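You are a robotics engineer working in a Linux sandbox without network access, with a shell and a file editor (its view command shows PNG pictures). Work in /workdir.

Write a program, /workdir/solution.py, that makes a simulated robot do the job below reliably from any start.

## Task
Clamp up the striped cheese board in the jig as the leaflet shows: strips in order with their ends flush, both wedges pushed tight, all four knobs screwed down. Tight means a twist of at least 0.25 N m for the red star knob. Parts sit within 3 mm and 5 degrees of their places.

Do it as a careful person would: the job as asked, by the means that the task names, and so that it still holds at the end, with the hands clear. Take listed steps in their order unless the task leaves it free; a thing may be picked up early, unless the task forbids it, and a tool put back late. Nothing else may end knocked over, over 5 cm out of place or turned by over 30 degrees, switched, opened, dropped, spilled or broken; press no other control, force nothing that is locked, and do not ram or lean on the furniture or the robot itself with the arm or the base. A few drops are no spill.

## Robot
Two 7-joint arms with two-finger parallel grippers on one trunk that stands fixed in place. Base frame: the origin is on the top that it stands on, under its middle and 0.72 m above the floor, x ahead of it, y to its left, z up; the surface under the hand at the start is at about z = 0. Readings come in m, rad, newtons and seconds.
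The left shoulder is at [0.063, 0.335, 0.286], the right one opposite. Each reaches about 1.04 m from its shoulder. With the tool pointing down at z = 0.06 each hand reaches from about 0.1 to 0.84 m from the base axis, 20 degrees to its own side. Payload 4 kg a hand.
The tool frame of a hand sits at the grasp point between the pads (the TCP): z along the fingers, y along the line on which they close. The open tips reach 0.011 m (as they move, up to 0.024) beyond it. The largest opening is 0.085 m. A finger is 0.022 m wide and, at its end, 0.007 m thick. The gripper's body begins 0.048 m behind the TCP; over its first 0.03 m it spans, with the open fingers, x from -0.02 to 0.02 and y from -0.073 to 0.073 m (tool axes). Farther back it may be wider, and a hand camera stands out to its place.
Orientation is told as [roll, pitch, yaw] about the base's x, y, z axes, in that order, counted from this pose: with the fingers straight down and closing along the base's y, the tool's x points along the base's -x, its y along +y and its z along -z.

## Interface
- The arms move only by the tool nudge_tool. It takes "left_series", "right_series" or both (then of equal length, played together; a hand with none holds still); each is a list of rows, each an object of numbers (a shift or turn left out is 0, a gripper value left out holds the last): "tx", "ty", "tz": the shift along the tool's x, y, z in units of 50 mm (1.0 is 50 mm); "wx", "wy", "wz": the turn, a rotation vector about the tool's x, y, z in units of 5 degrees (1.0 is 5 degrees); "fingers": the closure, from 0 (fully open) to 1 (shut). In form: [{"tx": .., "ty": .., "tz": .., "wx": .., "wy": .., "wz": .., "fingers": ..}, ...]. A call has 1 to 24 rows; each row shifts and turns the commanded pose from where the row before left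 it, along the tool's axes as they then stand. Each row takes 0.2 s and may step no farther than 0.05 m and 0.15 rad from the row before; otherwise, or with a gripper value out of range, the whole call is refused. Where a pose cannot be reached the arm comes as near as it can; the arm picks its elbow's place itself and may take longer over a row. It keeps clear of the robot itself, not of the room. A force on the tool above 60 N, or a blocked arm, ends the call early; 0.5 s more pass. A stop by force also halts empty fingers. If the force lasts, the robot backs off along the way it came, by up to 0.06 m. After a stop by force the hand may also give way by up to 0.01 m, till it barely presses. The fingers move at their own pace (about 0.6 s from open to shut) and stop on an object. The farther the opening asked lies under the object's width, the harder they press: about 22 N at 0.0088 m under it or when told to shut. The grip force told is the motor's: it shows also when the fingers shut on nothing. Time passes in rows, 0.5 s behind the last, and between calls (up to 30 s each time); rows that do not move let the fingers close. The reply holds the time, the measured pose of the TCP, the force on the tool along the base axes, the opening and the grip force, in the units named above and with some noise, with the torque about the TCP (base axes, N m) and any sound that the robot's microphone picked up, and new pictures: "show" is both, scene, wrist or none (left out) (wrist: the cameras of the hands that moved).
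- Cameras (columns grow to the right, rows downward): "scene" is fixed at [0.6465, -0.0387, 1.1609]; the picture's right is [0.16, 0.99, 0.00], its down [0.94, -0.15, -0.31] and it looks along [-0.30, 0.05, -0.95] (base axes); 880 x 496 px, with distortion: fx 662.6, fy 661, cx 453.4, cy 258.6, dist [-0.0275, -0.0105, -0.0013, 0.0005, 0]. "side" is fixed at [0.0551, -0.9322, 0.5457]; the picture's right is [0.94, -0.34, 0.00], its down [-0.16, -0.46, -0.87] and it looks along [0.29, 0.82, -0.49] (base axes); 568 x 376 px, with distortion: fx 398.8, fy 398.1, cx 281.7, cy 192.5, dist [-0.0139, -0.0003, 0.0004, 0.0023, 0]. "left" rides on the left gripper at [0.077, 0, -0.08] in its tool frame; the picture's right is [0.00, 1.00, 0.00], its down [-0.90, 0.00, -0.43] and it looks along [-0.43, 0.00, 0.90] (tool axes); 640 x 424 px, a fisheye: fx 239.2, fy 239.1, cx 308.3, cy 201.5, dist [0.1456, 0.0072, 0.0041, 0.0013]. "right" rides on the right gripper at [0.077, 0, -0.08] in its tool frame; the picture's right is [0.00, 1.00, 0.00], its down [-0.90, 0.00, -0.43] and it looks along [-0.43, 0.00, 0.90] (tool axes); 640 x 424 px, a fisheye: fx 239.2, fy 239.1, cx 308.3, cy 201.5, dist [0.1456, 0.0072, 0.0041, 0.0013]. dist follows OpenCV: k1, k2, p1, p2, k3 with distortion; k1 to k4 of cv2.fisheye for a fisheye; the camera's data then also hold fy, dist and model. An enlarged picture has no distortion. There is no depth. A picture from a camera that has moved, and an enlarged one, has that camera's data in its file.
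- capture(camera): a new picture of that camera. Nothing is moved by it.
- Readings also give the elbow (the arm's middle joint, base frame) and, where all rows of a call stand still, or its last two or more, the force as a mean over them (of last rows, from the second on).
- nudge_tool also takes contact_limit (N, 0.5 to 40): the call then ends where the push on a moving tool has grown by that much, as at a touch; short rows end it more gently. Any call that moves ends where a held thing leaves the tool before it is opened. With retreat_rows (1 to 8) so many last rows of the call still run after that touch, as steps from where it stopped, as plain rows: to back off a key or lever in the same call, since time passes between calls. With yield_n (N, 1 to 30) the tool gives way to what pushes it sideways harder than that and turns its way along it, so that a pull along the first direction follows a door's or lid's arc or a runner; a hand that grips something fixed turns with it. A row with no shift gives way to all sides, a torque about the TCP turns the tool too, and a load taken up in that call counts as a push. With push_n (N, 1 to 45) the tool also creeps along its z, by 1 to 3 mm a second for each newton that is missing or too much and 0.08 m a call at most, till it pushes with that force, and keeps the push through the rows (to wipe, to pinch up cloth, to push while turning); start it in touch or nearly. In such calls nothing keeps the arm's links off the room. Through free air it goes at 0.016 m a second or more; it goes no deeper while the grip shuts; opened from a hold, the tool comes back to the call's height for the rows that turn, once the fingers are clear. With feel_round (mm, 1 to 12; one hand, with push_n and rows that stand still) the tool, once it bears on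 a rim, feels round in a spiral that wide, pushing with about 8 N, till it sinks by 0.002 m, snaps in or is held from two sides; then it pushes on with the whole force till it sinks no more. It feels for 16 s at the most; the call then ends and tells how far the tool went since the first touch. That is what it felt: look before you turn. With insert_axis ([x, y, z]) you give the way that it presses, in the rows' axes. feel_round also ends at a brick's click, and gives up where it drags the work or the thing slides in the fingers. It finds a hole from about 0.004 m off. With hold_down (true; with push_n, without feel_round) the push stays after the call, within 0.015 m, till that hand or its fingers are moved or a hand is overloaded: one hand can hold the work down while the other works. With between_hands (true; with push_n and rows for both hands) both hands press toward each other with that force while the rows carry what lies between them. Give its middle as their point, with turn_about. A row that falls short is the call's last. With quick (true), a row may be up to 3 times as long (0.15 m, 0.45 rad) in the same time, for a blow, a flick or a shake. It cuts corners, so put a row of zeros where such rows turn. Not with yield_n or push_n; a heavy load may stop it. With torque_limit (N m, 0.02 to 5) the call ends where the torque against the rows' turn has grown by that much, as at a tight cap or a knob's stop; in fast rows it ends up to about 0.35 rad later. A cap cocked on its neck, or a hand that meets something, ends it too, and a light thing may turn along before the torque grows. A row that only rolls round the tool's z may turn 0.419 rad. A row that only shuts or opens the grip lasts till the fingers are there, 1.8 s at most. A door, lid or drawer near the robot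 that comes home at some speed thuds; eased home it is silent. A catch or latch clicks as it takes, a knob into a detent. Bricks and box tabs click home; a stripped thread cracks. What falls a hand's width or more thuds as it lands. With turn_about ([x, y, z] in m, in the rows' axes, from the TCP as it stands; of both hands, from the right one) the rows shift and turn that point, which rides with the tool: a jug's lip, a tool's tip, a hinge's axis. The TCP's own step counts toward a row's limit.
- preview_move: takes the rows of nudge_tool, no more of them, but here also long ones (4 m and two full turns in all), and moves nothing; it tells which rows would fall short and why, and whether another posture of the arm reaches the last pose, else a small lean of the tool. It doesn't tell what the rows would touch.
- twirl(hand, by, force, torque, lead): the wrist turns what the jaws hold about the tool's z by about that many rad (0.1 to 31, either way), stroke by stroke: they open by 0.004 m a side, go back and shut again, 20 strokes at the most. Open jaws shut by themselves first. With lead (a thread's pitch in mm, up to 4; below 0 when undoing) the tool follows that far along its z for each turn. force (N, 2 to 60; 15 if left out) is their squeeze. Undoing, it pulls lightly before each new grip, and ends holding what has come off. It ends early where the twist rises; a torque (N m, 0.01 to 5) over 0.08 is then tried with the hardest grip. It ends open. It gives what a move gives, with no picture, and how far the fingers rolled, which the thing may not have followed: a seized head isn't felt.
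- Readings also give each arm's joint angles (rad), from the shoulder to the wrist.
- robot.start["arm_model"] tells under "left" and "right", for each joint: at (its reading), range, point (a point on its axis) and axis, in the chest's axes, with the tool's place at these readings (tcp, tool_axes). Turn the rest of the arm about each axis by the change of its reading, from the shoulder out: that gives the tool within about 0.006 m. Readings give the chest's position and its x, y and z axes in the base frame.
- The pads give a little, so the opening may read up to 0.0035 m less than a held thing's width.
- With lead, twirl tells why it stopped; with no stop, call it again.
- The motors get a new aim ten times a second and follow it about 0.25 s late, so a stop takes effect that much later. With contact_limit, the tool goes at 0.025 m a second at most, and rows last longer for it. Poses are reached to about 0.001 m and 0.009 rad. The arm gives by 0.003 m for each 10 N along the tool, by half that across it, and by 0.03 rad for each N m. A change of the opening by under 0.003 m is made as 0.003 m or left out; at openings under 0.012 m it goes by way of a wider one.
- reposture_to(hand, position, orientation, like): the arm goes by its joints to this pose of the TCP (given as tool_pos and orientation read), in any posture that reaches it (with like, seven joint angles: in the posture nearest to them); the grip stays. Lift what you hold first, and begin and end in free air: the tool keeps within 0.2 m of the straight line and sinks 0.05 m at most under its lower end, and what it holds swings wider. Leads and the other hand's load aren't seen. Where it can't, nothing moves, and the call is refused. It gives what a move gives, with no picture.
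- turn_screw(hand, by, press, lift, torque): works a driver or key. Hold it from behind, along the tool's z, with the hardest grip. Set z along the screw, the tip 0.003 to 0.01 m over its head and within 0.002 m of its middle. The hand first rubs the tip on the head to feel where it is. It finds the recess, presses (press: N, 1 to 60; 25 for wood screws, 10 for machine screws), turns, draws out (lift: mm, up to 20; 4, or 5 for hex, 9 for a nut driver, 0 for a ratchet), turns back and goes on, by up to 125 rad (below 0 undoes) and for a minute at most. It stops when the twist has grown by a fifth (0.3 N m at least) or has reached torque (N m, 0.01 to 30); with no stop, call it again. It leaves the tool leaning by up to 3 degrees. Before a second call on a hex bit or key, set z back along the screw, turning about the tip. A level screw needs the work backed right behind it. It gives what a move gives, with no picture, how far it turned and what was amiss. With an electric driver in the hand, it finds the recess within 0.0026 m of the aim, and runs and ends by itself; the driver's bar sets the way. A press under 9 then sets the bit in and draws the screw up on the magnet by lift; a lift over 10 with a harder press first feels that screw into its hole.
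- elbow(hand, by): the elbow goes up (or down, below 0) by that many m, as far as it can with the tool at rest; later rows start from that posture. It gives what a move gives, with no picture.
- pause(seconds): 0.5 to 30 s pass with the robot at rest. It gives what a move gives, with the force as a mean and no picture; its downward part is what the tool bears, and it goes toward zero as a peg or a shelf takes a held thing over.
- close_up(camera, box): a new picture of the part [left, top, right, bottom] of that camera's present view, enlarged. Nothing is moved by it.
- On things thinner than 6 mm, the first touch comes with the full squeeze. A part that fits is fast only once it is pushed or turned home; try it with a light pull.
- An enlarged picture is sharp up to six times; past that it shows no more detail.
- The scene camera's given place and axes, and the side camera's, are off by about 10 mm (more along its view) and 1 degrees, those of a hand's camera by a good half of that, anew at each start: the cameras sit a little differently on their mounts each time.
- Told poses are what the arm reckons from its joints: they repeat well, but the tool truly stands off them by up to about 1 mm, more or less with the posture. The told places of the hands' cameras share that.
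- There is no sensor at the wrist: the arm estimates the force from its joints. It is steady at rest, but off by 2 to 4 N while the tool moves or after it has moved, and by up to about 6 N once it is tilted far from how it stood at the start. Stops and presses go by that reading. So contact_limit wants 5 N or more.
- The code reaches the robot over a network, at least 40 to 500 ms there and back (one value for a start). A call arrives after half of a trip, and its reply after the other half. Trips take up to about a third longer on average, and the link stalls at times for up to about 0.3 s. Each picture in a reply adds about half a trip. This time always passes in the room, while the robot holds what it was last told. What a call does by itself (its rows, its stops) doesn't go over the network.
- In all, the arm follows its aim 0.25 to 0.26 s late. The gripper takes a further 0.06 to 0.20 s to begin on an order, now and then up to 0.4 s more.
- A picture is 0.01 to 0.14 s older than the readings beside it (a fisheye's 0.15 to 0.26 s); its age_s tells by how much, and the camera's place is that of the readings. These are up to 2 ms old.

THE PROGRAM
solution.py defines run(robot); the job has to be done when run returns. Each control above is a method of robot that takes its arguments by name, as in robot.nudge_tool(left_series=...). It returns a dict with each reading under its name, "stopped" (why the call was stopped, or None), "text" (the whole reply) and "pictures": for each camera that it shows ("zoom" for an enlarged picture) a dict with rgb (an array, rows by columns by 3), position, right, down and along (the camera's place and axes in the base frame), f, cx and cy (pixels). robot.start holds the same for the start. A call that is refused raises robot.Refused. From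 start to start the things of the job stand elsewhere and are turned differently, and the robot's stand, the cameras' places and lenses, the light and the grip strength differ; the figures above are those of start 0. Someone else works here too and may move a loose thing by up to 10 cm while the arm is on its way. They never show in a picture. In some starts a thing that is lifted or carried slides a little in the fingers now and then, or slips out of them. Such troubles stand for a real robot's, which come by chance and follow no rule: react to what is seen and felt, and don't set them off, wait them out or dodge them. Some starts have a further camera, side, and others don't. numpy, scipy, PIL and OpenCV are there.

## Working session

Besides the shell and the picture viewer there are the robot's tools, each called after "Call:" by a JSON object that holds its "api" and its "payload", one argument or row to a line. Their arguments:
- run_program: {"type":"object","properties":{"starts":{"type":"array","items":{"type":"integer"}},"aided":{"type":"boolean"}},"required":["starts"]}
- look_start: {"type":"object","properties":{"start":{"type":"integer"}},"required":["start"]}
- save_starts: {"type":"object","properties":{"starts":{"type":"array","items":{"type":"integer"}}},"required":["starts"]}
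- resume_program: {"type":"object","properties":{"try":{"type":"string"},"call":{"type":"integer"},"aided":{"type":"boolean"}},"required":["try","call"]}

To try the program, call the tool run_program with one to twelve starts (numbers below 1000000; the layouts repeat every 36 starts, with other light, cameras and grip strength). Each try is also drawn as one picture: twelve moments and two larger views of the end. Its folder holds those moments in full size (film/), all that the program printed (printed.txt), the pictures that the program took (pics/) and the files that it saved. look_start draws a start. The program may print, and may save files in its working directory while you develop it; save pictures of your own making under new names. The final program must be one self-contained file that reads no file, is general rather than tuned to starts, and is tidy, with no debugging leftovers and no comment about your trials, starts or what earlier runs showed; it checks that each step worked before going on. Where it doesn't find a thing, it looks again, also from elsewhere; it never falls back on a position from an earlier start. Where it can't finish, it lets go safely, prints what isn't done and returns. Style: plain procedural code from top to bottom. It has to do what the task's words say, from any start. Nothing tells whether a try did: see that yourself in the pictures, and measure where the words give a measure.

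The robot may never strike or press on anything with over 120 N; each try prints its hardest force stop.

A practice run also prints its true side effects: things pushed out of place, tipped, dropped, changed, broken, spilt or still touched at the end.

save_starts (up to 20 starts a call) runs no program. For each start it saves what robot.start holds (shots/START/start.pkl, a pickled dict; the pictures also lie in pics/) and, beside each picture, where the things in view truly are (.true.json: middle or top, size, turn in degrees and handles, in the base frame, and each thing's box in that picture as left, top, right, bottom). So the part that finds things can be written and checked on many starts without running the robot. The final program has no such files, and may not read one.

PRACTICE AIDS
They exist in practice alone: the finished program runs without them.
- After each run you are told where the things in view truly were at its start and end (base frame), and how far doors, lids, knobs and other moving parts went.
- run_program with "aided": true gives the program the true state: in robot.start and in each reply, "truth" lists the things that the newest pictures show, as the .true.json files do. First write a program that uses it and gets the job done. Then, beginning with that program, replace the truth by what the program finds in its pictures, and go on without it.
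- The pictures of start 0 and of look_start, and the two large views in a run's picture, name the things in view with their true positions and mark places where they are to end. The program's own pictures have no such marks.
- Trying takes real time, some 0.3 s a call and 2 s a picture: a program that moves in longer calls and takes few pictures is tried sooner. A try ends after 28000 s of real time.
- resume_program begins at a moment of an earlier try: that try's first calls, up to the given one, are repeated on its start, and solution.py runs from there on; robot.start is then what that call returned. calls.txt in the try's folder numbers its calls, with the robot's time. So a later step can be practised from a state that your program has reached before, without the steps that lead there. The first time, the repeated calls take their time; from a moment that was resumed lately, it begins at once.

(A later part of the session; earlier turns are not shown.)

View /workdir/v/a.png

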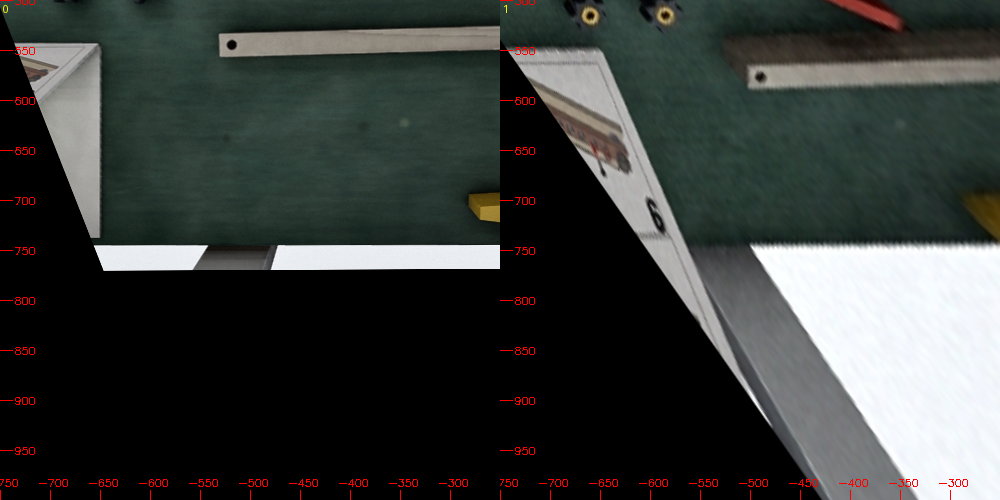

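```bash
cd /workdir && ls && wc -l src/*.py && cat build.py && cat src/a_motion.py
```

```text
C.pkl
J.pkl
ba.py
base.py
build.py
e0.npy
e1.npy
e1.py
e2.py
e3.py
ed.py
exp.py
exp_body.py
fake.py
knobs.pkl
ld.py
lib.py
mont.py
mot.py
old
pics
plot_layout.py
runs
sh.py
shots
show.py
solution.py
src
src_0927a
src_0927b
src_0927c
start0
t.py
t10.py
t11.py
t12.py
t13.py
t14.py
t15.py
t16.py
t2.py
t3.py
t4.py
t5.py
t6.py
t7.py
t8.py
t9.py
tr.py
v
  227 src/a_motion.py
   75 src/b_camera.py
   92 src/c_fit.py
   64 src/d_jig.py
  211 src/f_find.py
  158 src/g_space.py
   98 src/h_survey.py
  473 src/i_grasp.py
  308 src/j_lay.py
   86 src/m_run.py
   70 src/z_dev.py
 1862 total
"""build.py [LAST] [RESUME state file]: the practice build; build.py final: the clean one."""
import sys,glob,re
src=''.join(open(f).read() for f in sorted(glob.glob('/workdir/src/[a-w]_*.py')))
if sys.argv[1:2]==['final']:
    out=[];dedent=None
    for l in src.split('\n'):
        if dedent is not None:
            if l.startswith(' '*(dedent+4)): out.append(l[4:]);continue
            dedent=None
        if l.endswith('# DEV'):
            if 'resumed(robot)' in l: dedent=len(l)-len(l.lstrip())
            continue
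        out.append(l)
    src=re.sub(r'\n{4,}','\n\n\n','\n'.join(out)).replace('LAST','20')
else:
    src+=open('/workdir/src/z_dev.py').read()+'\nLAST=%s\nRESUME=%r\n'%((sys.argv[1:2] or [20])[0],['/workdir/'+f for f in sys.argv[2:]])
open('/workdir/solution.py','w').write(src);compile(src,'s','exec');print(len(src.splitlines()),'lines')
"""Clamp up the striped cheese board in its jig, as the leaflet shows.

The hand cameras are calibrated on the jig, the loose parts are found by colour and outline, and every
part is looked at before it is taken, in the hand, and where it has been put.
"""
from itertools import product
from types import SimpleNamespace

import cv2
import numpy as np
from scipy.optimize import least_squares
from scipy.spatial.transform import Rotation

PI = np.pi
DOWN = np.diag([-1.0, 1.0, -1.0])
SHOULDER = {"left": np.array([0.063, 0.335, 0.286]), "right": np.array([0.063, -0.335, 0.286])}
OTHER = {"left": "right", "right": "left"}
SIDE = {"left": 1.0, "right": -1.0}
UPPER_ARM, FOREARM, WRIST, HOVER = 0.4208, 0.3143, 0.3095, 0.08

# How far the arm gives sideways for each newton.
GIVE = 0.00065

# The jig, in its own frame: x along the strips toward the end stop, y toward the fence.
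FLOOR, TOP, PACK, FENCE, STOP = 0.018, 0.036, 0.037, 0.1122, 0.0803
PEG_X, PEG_Y = 0.024, -0.1035
STUD_X, STUD_Y, STUD_TOP = 0.066, 0.136, 0.076
TAPER = np.arctan(0.0045 / 0.05)

# From the jig's middle to that of a tight wedge: a millimetre deeper than the leaflet draws it, so that the two all but meet.
WEDGE_IN = 0.026

# The knobs are turned with twice the twist that counts as tight.
TORQUE = 0.5

# The low rails that are screwed down beside it: x, y and length.
RAILS = [(x, y, length) for x in (-0.065, 0.035) for y, length in ((0.3135, 0.277), (-0.325, 0.304))]

# From the fence outward.
ORDER = ["walnut", "maple", "padauk", "maple", "walnut", "cherry", "walnut", "maple", "padauk", "maple", "walnut", "bar"]

# For each kind of part: colour, length, width, height and how many there are.
KINDS = {
    "caul": ("pale", 0.296, 0.022, 0.024, 2), "maple": ("pale", 0.160, 0.016, 0.019, 4),
    "walnut": ("walnut", 0.160, 0.014, 0.019, 4), "padauk": ("red", 0.160, 0.012, 0.019, 2),
    "cherry": ("cherry", 0.160, 0.030, 0.019, 1), "bar": ("blue", 0.160, 0.018, 0.018, 1),
    "wedge": ("yellow", 0.050, 0.021, 0.032, 2), "knob": ("red", 0.038, 0.0365, 0.022, 4),
}

# How far a knob is tipped over in each way it can lie (on its hub, on hub and rim, on its edge, on its face),
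# and how high its middle then is.
KNOB_LIES = {0.0: 0.011, 0.9: 0.0133, PI / 2: 0.0168, PI: 0.011}

# For each colour: brightness, red over green, green over blue (logarithms, after white balance).
COLOURS = {
    "mat": [(3.0, -0.2, 0.12), (3.6, -0.27, 0.17), (4.5, -0.23, 0.19), (5.3, -0.15, 0.15)],
    "grey": [(5.35, 0.0, 0.0), (5.55, -0.06, -0.1)],
    "pale": [(4.2, 0.09, 0.16), (5.1, 0.09, 0.2), (5.4, 0.05, 0.14), (5.51, 0.04, 0.11), (5.57, 0.0, 0.01)],
    "pine": [(4.4, 0.3, 0.54), (4.75, 0.25, 0.44), (5.0, 0.19, 0.38), (5.2, 0.15, 0.34), (5.5, 0.09, 0.27)],
    "walnut": [(3.9, 0.36, 0.33), (4.7, 0.33, 0.31), (5.25, 0.22, 0.25), (5.5, 0.22, 0.3)],
    "red": [(4.1, 1.1, 0.33), (4.7, 0.85, 0.3), (5.0, 0.68, 0.3), (5.3, 0.4, 0.25)],
    "pink": [(5.1, 0.7, 0.16), (5.3, 0.4, 0.1), (5.47, 0.2, 0.04)],
    "cherry": [(4.5, 0.5, 0.71), (5.1, 0.34, 0.62), (5.3, 0.22, 0.55)],
    "yellow": [(4.0, 0.2, 1.0), (4.65, 0.21, 1.1), (5.1, 0.12, 0.88), (5.3, 0.04, 0.65)],
    "blue": [(4.4, -0.47, -0.42), (5.1, -0.42, -0.27)],
}
HUE = {name: i for i, name in enumerate(COLOURS)}

# Parts of a hand camera's view: ahead of the fingers, round them, and from the picture's top down to them.
AHEAD, CLOSE, WIDE = (143, 0, 473, 210), (158, 30, 458, 330), (138, 0, 478, 340)

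# What the program knows at the moment.
W = SimpleNamespace()


def log(*words): pass  # DEV


# ---------------------------------------------------------------- poses: [x, y, z, yaw, pitch, roll]


def turn(vector):
    return Rotation.from_rotvec(vector).as_matrix()


def wrap(angle, period=2 * PI):
    return (angle + period / 2) % period - period / 2


def frame(pose):
    """Axes of a thing."""
    (cy, cp, cr), (sy, sp, sr) = np.cos(pose[3:]), np.sin(pose[3:])
    return np.array([[cy * cp, cy * sp * sr - sy * cr, cy * sp * cr + sy * sr],
                     [sy * cp, sy * sp * sr + cy * cr, sy * sp * cr - cy * sr], [-sp, cp * sr, cp * cr]])


def axes(pose):
    """Axes of a tool, which points down at zero pitch and roll."""
    return frame(pose) @ DOWN


def pose_from(position, matrix):
    return np.r_[position, np.arctan2(matrix[1, 0], matrix[0, 0]), -np.arcsin(np.clip(matrix[2, 0], -1, 1)),
                 np.arctan2(matrix[2, 1], matrix[2, 2])]


def placed(pose, points):
    return pose[:3] + np.asarray(points) @ frame(pose).T


def chain(pose, inner):
    """A pose that is given in the frame of another, in the base frame."""
    return pose_from(placed(pose, inner[:3]), frame(pose) @ frame(inner))


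def within(pose, outer):
    """A pose in the frame of another."""
    return pose_from((pose[:3] - outer[:3]) @ frame(outer), frame(outer).T @ frame(pose))


def undo(pose):
    return within(np.zeros(6), pose)


def raised(pose, by):
    return pose + [0, 0, by, 0, 0, 0]


def bearing(hand, point):
    return np.arctan2(point[1] - SHOULDER[hand][1], point[0] - SHOULDER[hand][0])


def wrist(pose):
    return pose[:3] + WRIST * frame(pose)[:, 2]


def wound(pose, middle):
    """The same pose, with the one of its equal yaws that lies nearest to middle."""
    return np.r_[pose[:3], middle + wrap(pose[3] - middle), pose[4:]]


def for_arm(hand, pose):
    """The same pose, with its yaw within the travel of the arm's last joint."""
    return wound(pose, bearing(hand, wrist(pose)) - PI)


def strain(hand, pose):
    """How near the arm is to its limits at a pose: 0 at ease, endless out of reach."""
    reach = wrist(pose) - SHOULDER[hand]
    span, heading = np.linalg.norm(reach), np.arctan2(reach[1], reach[0])
    twist = abs(pose[3] + PI - heading)
    if not 0.25 < span < 0.722 or twist > 3.0:
        return np.inf
    slope = np.arccos((span ** 2 + FOREARM ** 2 - UPPER_ARM ** 2) / (2 * span * FOREARM)) - np.arcsin(reach[2] / span)
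    bend = np.arccos(np.clip(frame(pose)[:, 2] @ [-np.cos(heading) * np.cos(slope), -np.sin(heading) * np.cos(slope), np.sin(slope)], -1, 1))
    return 3 * max(0, twist - 2.4) + 40 * max(0, 0.275 - span, span - 0.70) + 10 * max(0, bend - 1.9)


# ---------------------------------------------------------------- moving


def call(name, **arguments):
    W.read = getattr(W.robot, name)(**arguments)
    note(name, arguments)  # DEV
    return W.read


def measured(hand):
    return wound(np.r_[W.read[hand + "_tool_pos"], W.read[hand + "_orientation"][::-1]], W.aim[hand][3])


def opening_of(hand):
    return W.read[hand + "_gripper_width"]


def between(start, end, step, angle):
    change = end - start
    count = int(max(1, np.ceil(np.linalg.norm(change[:3]) / step), np.ceil(np.abs(change[3:]).sum() / angle)))
    return start + change * np.arange(1, count + 1)[:, None] / count


def move(hand, *poses, opening=None, step=0.048, settle=0, **options):
    """Go through the poses; False where the arm was stopped or fell short."""
    rows, start, last = [], W.aim[hand], W.aim[hand]
    for pose in poses:
        for point in between(last, pose, step, 0.145):
            shift = axes(last).T @ (point[:3] - last[:3]) / 0.05
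            twist = Rotation.from_matrix(axes(last).T @ axes(point)).as_rotvec() / np.radians(5)
            rows.append(dict(zip(("tx", "ty", "tz", "wx", "wy", "wz"), np.r_[shift, twist].tolist())))
            last = point
    rows += [{} for _ in range(settle if rows else 1)]
    if opening is not None:
        rows[0]["fingers"] = float(np.clip(1 - opening / 0.085, 0, 1))
    stopped = None
    for first in range(0, len(rows), 24):
        stopped = stopped or call("nudge_tool", **{hand + "_series": rows[first:first + 24]}, **options)["stopped"]
    W.aim[hand], way = last, (last - start)[:3]
    error = np.abs(measured(hand) - last)
    if stopped and "row's line" in stopped and way.any():
        W.aim[hand] = start + (last - start) * ((measured(hand) - start)[:3] @ way) / (way @ way)
        return False
    if stopped or (poses and not options and (error[:3].max() > 0.01 or error[3:].max() > 0.06)):
        log('move ended', hand, stopped, last, measured(hand), W.read[hand + '_joint angles'])  # DEV
        W.aim[hand] = measured(hand)
        return False
    return True


def reposture(hand, pose, like):
    """Go by the joints to a pose in free air; this also ends any drift between the arm's own aim and the one kept here."""
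    try:
        call("reposture_to", hand=hand, position=pose[:3].tolist(), orientation=wrap(pose[:2:-1]).tolist(), like=list(like))
    except W.robot.Refused:
        log('REFUSED', traceback.format_exc()[-200:])  # DEV
        return False
    W.aim[hand] = pose if not W.read["stopped"] else measured(hand)
    return not W.read["stopped"]


def rest_pose(hand):
    heading = 0.7 * SIDE[hand]
    return np.r_[SHOULDER[hand][:2] + 0.36 * np.array([np.cos(heading), np.sin(heading)]), 0.33, heading - PI, 0, 0]


def straighten(hand):
    """Take up the plain elbow-up posture at the place of rest."""
    reposture(hand, rest_pose(hand), [-0.7, 0.2, 0.0, 1.6, 0.0, 1.35, 0.0])
```

```bash
cd /workdir && cat src/b_camera.py src/c_fit.py src/d_jig.py
```

```text
# ---------------------------------------------------------------- pictures


def camera(view, mount=None):
    """Place and axes of the camera that took a view, with its mount's error taken out."""
    if mount is None:
        mount = W.mount[view.hand]
    if view.known[0] is not mount:
        view.known = mount, (view.place + view.axes @ mount[:3], view.axes @ turn(mount[3:]))
    return view.known[1]


def project(view, points, mount=None):
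    place, directions = camera(view, mount)
    local = (points - place) @ directions
    return view.middle + view.focal * local[..., :2] / np.maximum(local[..., 2:], 1e-3)


def sample(image, pixels):
    flat = pixels.reshape(len(pixels), -1, 2).astype(np.float32)
    return cv2.remap(image, flat, None, cv2.INTER_LINEAR).reshape(pixels.shape[:-1] + image.shape[2:])


def grid(low, high, cell, height):
    x, y = np.meshgrid(np.arange(low[0], high[0], cell), np.arange(low[1], high[1], cell), indexing="ij")
    return np.stack([x, y, np.full_like(x, height)], -1)


def make_view(hand, picture, pose, opening):
    """A picture with its camera's data, its tones for finding edges, and a mask that leaves out the fingers."""
    left, _, right = np.linalg.svd(np.c_[picture["right"], picture["down"], picture["along"]])
    view = SimpleNamespace(hand=hand, place=np.array(picture["position"]), axes=left @ right, focal=picture["f"],
                           middle=np.array([picture["cx"], picture["cy"]]), rgb=picture["rgb"], known=(None, None))
    logs = np.log(cv2.GaussianBlur(view.rgb.astype(np.float32), (0, 0), 0.7) + 25)
    view.tones = logs @ np.float32([[0.4, 1.5, 0.0], [0.4, -1.5, -1.0], [0.2, 0.0, 1.0]])
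    view.clear = np.ones(view.rgb.shape[:2], np.float32)
    half = opening / 2
    levels = [(0.026, half - 0.001, half + 0.011), (-0.02, half - 0.001, half + 0.026), (-0.05, 0, 0.07)]
    for side in (-1, 1):
        finger = np.array([[x, side * y, z] for z, *span in levels for y in span for x in (-0.014, 0.014)])
        cv2.fillConvexPoly(view.clear, cv2.convexHull(np.int32(project(view, pose[:3] + finger @ axes(pose).T))), 0)
    return view


def snap(hand, box=CLOSE):
    picture = W.robot.close_up(camera=hand, box=list(box))["pictures"]["zoom"]
    keep(hand, picture, box)  # DEV
    return make_view(hand, picture, measured(hand), opening_of(hand))


def hues(view, points):
    """How far each point's colour agrees with each of the known colours; all zero where it is not in sight."""
    pixels = project(view, points)
    rgb = sample(view.rgb, pixels)
    logs = np.log(np.where(rgb > 250, 255, np.minimum(rgb / W.white[view.hand], 255)) + 8, dtype=np.float32)
    light, red, green = logs.mean(-1), logs[..., 0] - logs[..., 1], logs[..., 1] - logs[..., 2]
    shares = []
    for table in COLOURS.values():
        levels, reds, greens = np.transpose(table)
        a, b = np.interp(light, levels, reds), np.interp(light, levels, greens)
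        shares.append(1 / (1 + ((red - a) ** 2 + (green - b) ** 2) / (0.07 + 0.1 * np.hypot(a, b)) ** 2) ** 3)
    shares = np.stack(shares, -1)
    return np.float32(shares / shares.sum(-1, keepdims=True) * (sample(view.clear, pixels) > 0.99)[..., None])


def fused_hues(views, points):
    """The colours at these points over several views, the steepest counting most."""
    total = 0
    for view in views:
        sight = camera(view)[0] - points
        steep = sight[..., 2] / np.linalg.norm(sight, axis=-1)
        total = total + hues(view, points) * np.float32(np.clip(steep - 0.6, 0, 1) ** 2)[..., None]
    return total / np.maximum(total.sum(-1, keepdims=True), 1e-4)


# ---------------------------------------------------------------- fitting known shapes to edges


def rectangle(x0, x1, y0, y1):
    return np.array([[x0, y0], [x1, y0], [x1, y1], [x0, y1]])


def edges(corners, top, foot=None, sides=None):
    """Short pieces of a prism's rims: their two ends, and the way they must face to be seen."""
    pieces = []
    for i in range(len(corners)) if sides is None else sides:
        a, b = corners[i], corners[(i + 1) % len(corners)]
        length = np.linalg.norm(b - a)
        outward = [(b - a)[1] / length, (a - b)[0] / length, 0]
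        count = max(1 + int(length > 0.009), round(length / 0.025))
        for k in range(count):
            p, q = a + (b - a) * (k + 0.12) / count, a + (b - a) * (k + 0.88) / count
            pieces.append([[*p, top], [*q, top], [0, 0, 1]])
            if foot is not None:
                pieces.append([[*p, foot], [*q, foot], outward])
    return np.array(pieces)


def halved(pieces):
    middles = pieces[:, :2].mean(1)
    return np.concatenate([np.stack([pieces[:, k], middles, pieces[:, 2]], 1) for k in (0, 1)])


def profiles(view, pieces, pose, reach):
    """For each piece in sight: its middle, its normal in the picture and the contrast along that normal."""
    ends = placed(pose, pieces[:, :2])
    sight = camera(view)[0] - ends.mean(1)
    facing = np.sum(pieces[:, 2] @ frame(pose).T * sight, 1) / np.linalg.norm(sight, axis=1) > 0.12
    pixels = project(view, ends)
    along = pixels[:, 1] - pixels[:, 0]
    normals = along[:, ::-1] * [1, -1] / (np.linalg.norm(along, axis=1, keepdims=True) + 1e-9)
    line = pixels[:, :1] + along[:, None] * np.linspace(0, 1, 9)[:, None]
    seen = facing & (sample(view.clear, line).min(1) > 0.99)
    comb = line[:, :, None] + normals[:, None, None] * np.arange(-reach - 1, reach + 1.1, 0.5)[:, None]
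    tones = sample(view.tones, np.clip(comb, 0, len(view.tones) - 1)).mean(1)
    contrast = np.linalg.norm(tones[:, 4:] - tones[:, :-4], axis=2)
    return pieces[seen, :2].mean(1), normals[seen], contrast[seen]


def match(views, pieces, pose, spread):
    """One round of the fit: the pose within the spread that lays most rims on edges, and those edges."""
    nearest = min(np.linalg.norm(camera(view)[0] - pose[:3]) / view.focal for view in views)
    size = np.abs(pieces[:, :2]).max()
    reach = int(np.clip((2.2 * spread[:3].max() + size * spread[3:].max()) / nearest, 4, 60))
    found, slopes = [], []
    for view in views:
        points, normals, contrast = profiles(view, pieces, pose, reach)
        pixels = project(view, placed(pose, points))
        slopes.append(np.stack([np.sum((project(view, placed(pose + 0.01 * step, points)) - pixels) * normals, 1)
                                for step in np.diag(spread)], 1) * 100)
        found.append((view, points, normals, pixels, contrast))
    slopes, contrast = np.concatenate(slopes), np.concatenate([item[4] for item in found])
    if len(slopes) < 8:
        return pose, 0.0, []
    crest = contrast / (contrast + 0.12) * (contrast / (cv2.dilate(contrast, np.ones((1, 7))) + 1e-6)) ** 2
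    rows, dice = np.arange(len(slopes)), np.random.default_rng(0)
    best, width = np.zeros((1, 6)), 1.0
    for blur in (0.2, 0.12, 0.06, 0.03, 0.0, 0.0):
        soft = cv2.GaussianBlur(cv2.dilate(crest, np.ones((1, 1 + 2 * int(blur * reach)))), (0, 1), 1 + blur * reach)
        tries = np.r_[best, best[dice.integers(len(best), size=1500)] + dice.normal(0, width, (1500, 6))]
        spots = np.clip(np.rint(2 * (tries @ slopes.T + reach)), 0, 4 * reach).astype(int)
        merit = soft[rows, spots].mean(1) - 0.004 * np.sum(tries ** 2, 1)
        best, width = tries[np.argsort(-merit)[:25]], width * 0.5
    change = best[0]
    offsets = np.arange(-reach, reach + 0.1, 0.5)
    for tolerance in (1.5, 1.0, 1.0):
        peak = np.argmax(crest * np.exp(-0.5 * ((offsets - (slopes @ change)[:, None]) / 2.5) ** 2), 1)
        peak = np.clip(peak, 1, 4 * reach - 1)
        before, at, after = (contrast[rows, peak + k] for k in (-1, 0, 1))
        shift = offsets[peak] + np.clip(0.25 * (after - before) / np.maximum(2 * at - before - after, 1e-6), -0.5, 0.5)
        weight = crest[rows, peak] / (1 + ((shift - slopes @ change) / tolerance) ** 2)
        change = np.linalg.solve(slopes.T * weight @ slopes + 0.3 * np.eye(6), slopes.T @ (weight * shift))
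    links, first = [], 0
    for view, points, normals, pixels, _ in found:
        part = slice(first, first + len(points))
        links.append((view, points, normals, pixels + normals * shift[part, None], weight[part]))
        first += len(points)
    return pose + change * spread, float(weight.mean()), links


def fit(views, pieces, pose, spread):
    """Pose of a thing from a guess, how well its rims lie on edges (0 to 1), and those edges."""
    spread = np.array(spread, float)
    pose = match(views, pieces, np.array(pose, float), spread)[0]
    return match(views, pieces, pose, spread * 0.35)


# ---------------------------------------------------------------- finding the jig


def jig_edges():
    fence, rail = rectangle(-0.0983, 0.0983, FENCE, 0.1505), rectangle(-0.0983, 0.0983, -0.1505, -0.1222)
    stop, floor = rectangle(STOP, 0.0983, -0.056, FENCE), rectangle(-0.0983, 0.0983, -0.1222, FENCE)
    return np.concatenate([edges(fence, TOP, FLOOR, [0]), edges(fence, TOP, None, [1, 2, 3]),
                           edges(rail, TOP, FLOOR, [2]), edges(rail, TOP, None, [0, 1, 3]),
                           edges(stop, 0.0293, FLOOR, [0, 3]), edges(stop, 0.0293, None, [1]),
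                           edges(floor, FLOOR, None, [3])])


def spot_jig(view):
    """The jig's rough place in one view, from its grey floor and pale rim on the green mat."""
    plane = grid([0.05, view.place[1] - 0.6], [0.7, view.place[1] + 0.6], 0.004, 0.028)
    chroma = np.ascontiguousarray(sample(view.tones, np.clip(project(view, plane), 0, len(view.tones) - 1))[..., 1:])
    tries = []
    for yaw in np.radians(np.arange(-20, 21, 4)):
        x, y, _ = np.moveaxis(grid([-0.124, -0.164], [0.126, 0.166], 0.004, 0) @ turn([0, 0, yaw]), -1, 0)
        body = (np.abs(x) < 0.098) & (np.abs(y) < 0.15)
        rim = body & ((y > FENCE) | (y < -0.122) | ((x > STOP) & (y > -0.056)))
        pattern = np.where(rim[..., None], [0.13, -0.18], np.where(body[..., None], [0, 0], [-0.28, -0.15]))
        likeness = cv2.matchTemplate(chroma, np.float32(pattern), cv2.TM_CCOEFF_NORMED)
        for _ in range(3):
            i, j = np.unravel_index(likeness.argmax(), likeness.shape)
            tries.append((likeness[i, j], np.r_[plane[i, j, :2] + [0.124, 0.164], 0, yaw, 0, 0]))
            likeness[max(i - 8, 0):i + 9, max(j - 8, 0):j + 9] = -1
    tries.sort(key=lambda item: -item[0])
    fits = [fit([view], jig_edges(), pose, [0.007, 0.007, 0.008, 0.03, 0.005, 0.005])[:2] for _, pose in tries[:12]]
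    pose, quality = max(fits, key=lambda item: item[1])
    log('spot', pose, quality, sorted(np.round([f[1] for f in fits], 2).tolist()), tries[0][0])  # DEV
    return np.r_[pose[:2], 0, pose[3], 0, 0] if quality > 0.52 else None


def calibrate(hand, views, jig):
    """Find together where the jig stands for this hand, how its camera sits on the mount, and its white."""
    def misses(values, links):
        pose, mount = np.r_[values[6:8], 0, values[8], 0, 0], values[:6].copy()
        return np.concatenate([np.sqrt(weight) * np.sum((project(view, placed(pose, points), mount) - pixels) * normals, 1)
                               for view, points, normals, pixels, weight in links] + [mount * 60])

    rails = [edges(rectangle(x - 0.008, x + 0.008, y - length / 2, y + length / 2), 0.006, None, [1, 3]) for x, y, length in RAILS]
    pieces = np.concatenate([jig_edges()] + [rail[::2] for rail in rails])
    values = np.r_[W.mount[hand], jig[[0, 1, 3]]]
    rounds = [(jig_edges(), [0.011, 0.011, 0.009, 0.02, 0.008, 0.008]), (pieces, [0.002, 0.002, 0.002, 0.005, 0.005, 0.005])]
    for model, spread in rounds[hand in W.jig:]:
        fits = [fit([view], model, jig, spread) for view in views]
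        links = [link for _, quality, found in fits if quality > 0.33 for link in found]
        if len(links) < 3:
            return False
        for tolerance in (3.0, 0.7):
            values = least_squares(misses, values, args=(links,), loss="cauchy", f_scale=tolerance, x_scale=0.001).x
        W.mount[hand], jig = values[:6], np.r_[values[6:8], 0, values[8], 0, 0]
    floor = placed(jig, grid([-0.06, -0.07], [0.05, 0.08], 0.005, FLOOR))
    greys = np.concatenate([sample(view.rgb, pixels)[sample(view.clear, pixels) > 0.99]
                            for view in views for pixels in [project(view, floor)]])
    greys = np.median(greys / (greys.mean(1, keepdims=True) + 1e-6), 0)
    if np.median(np.abs(misses(values, links))) > 1.0:
        return False
    W.jig[hand], W.white[hand] = jig, greys
    log('cal', hand, jig[[0, 1, 3]] * 1000, values[:6] * 1000, np.round([f[1] for f in fits], 2), np.median(np.abs(misses(values, links))), greys)  # DEV
    return True
```

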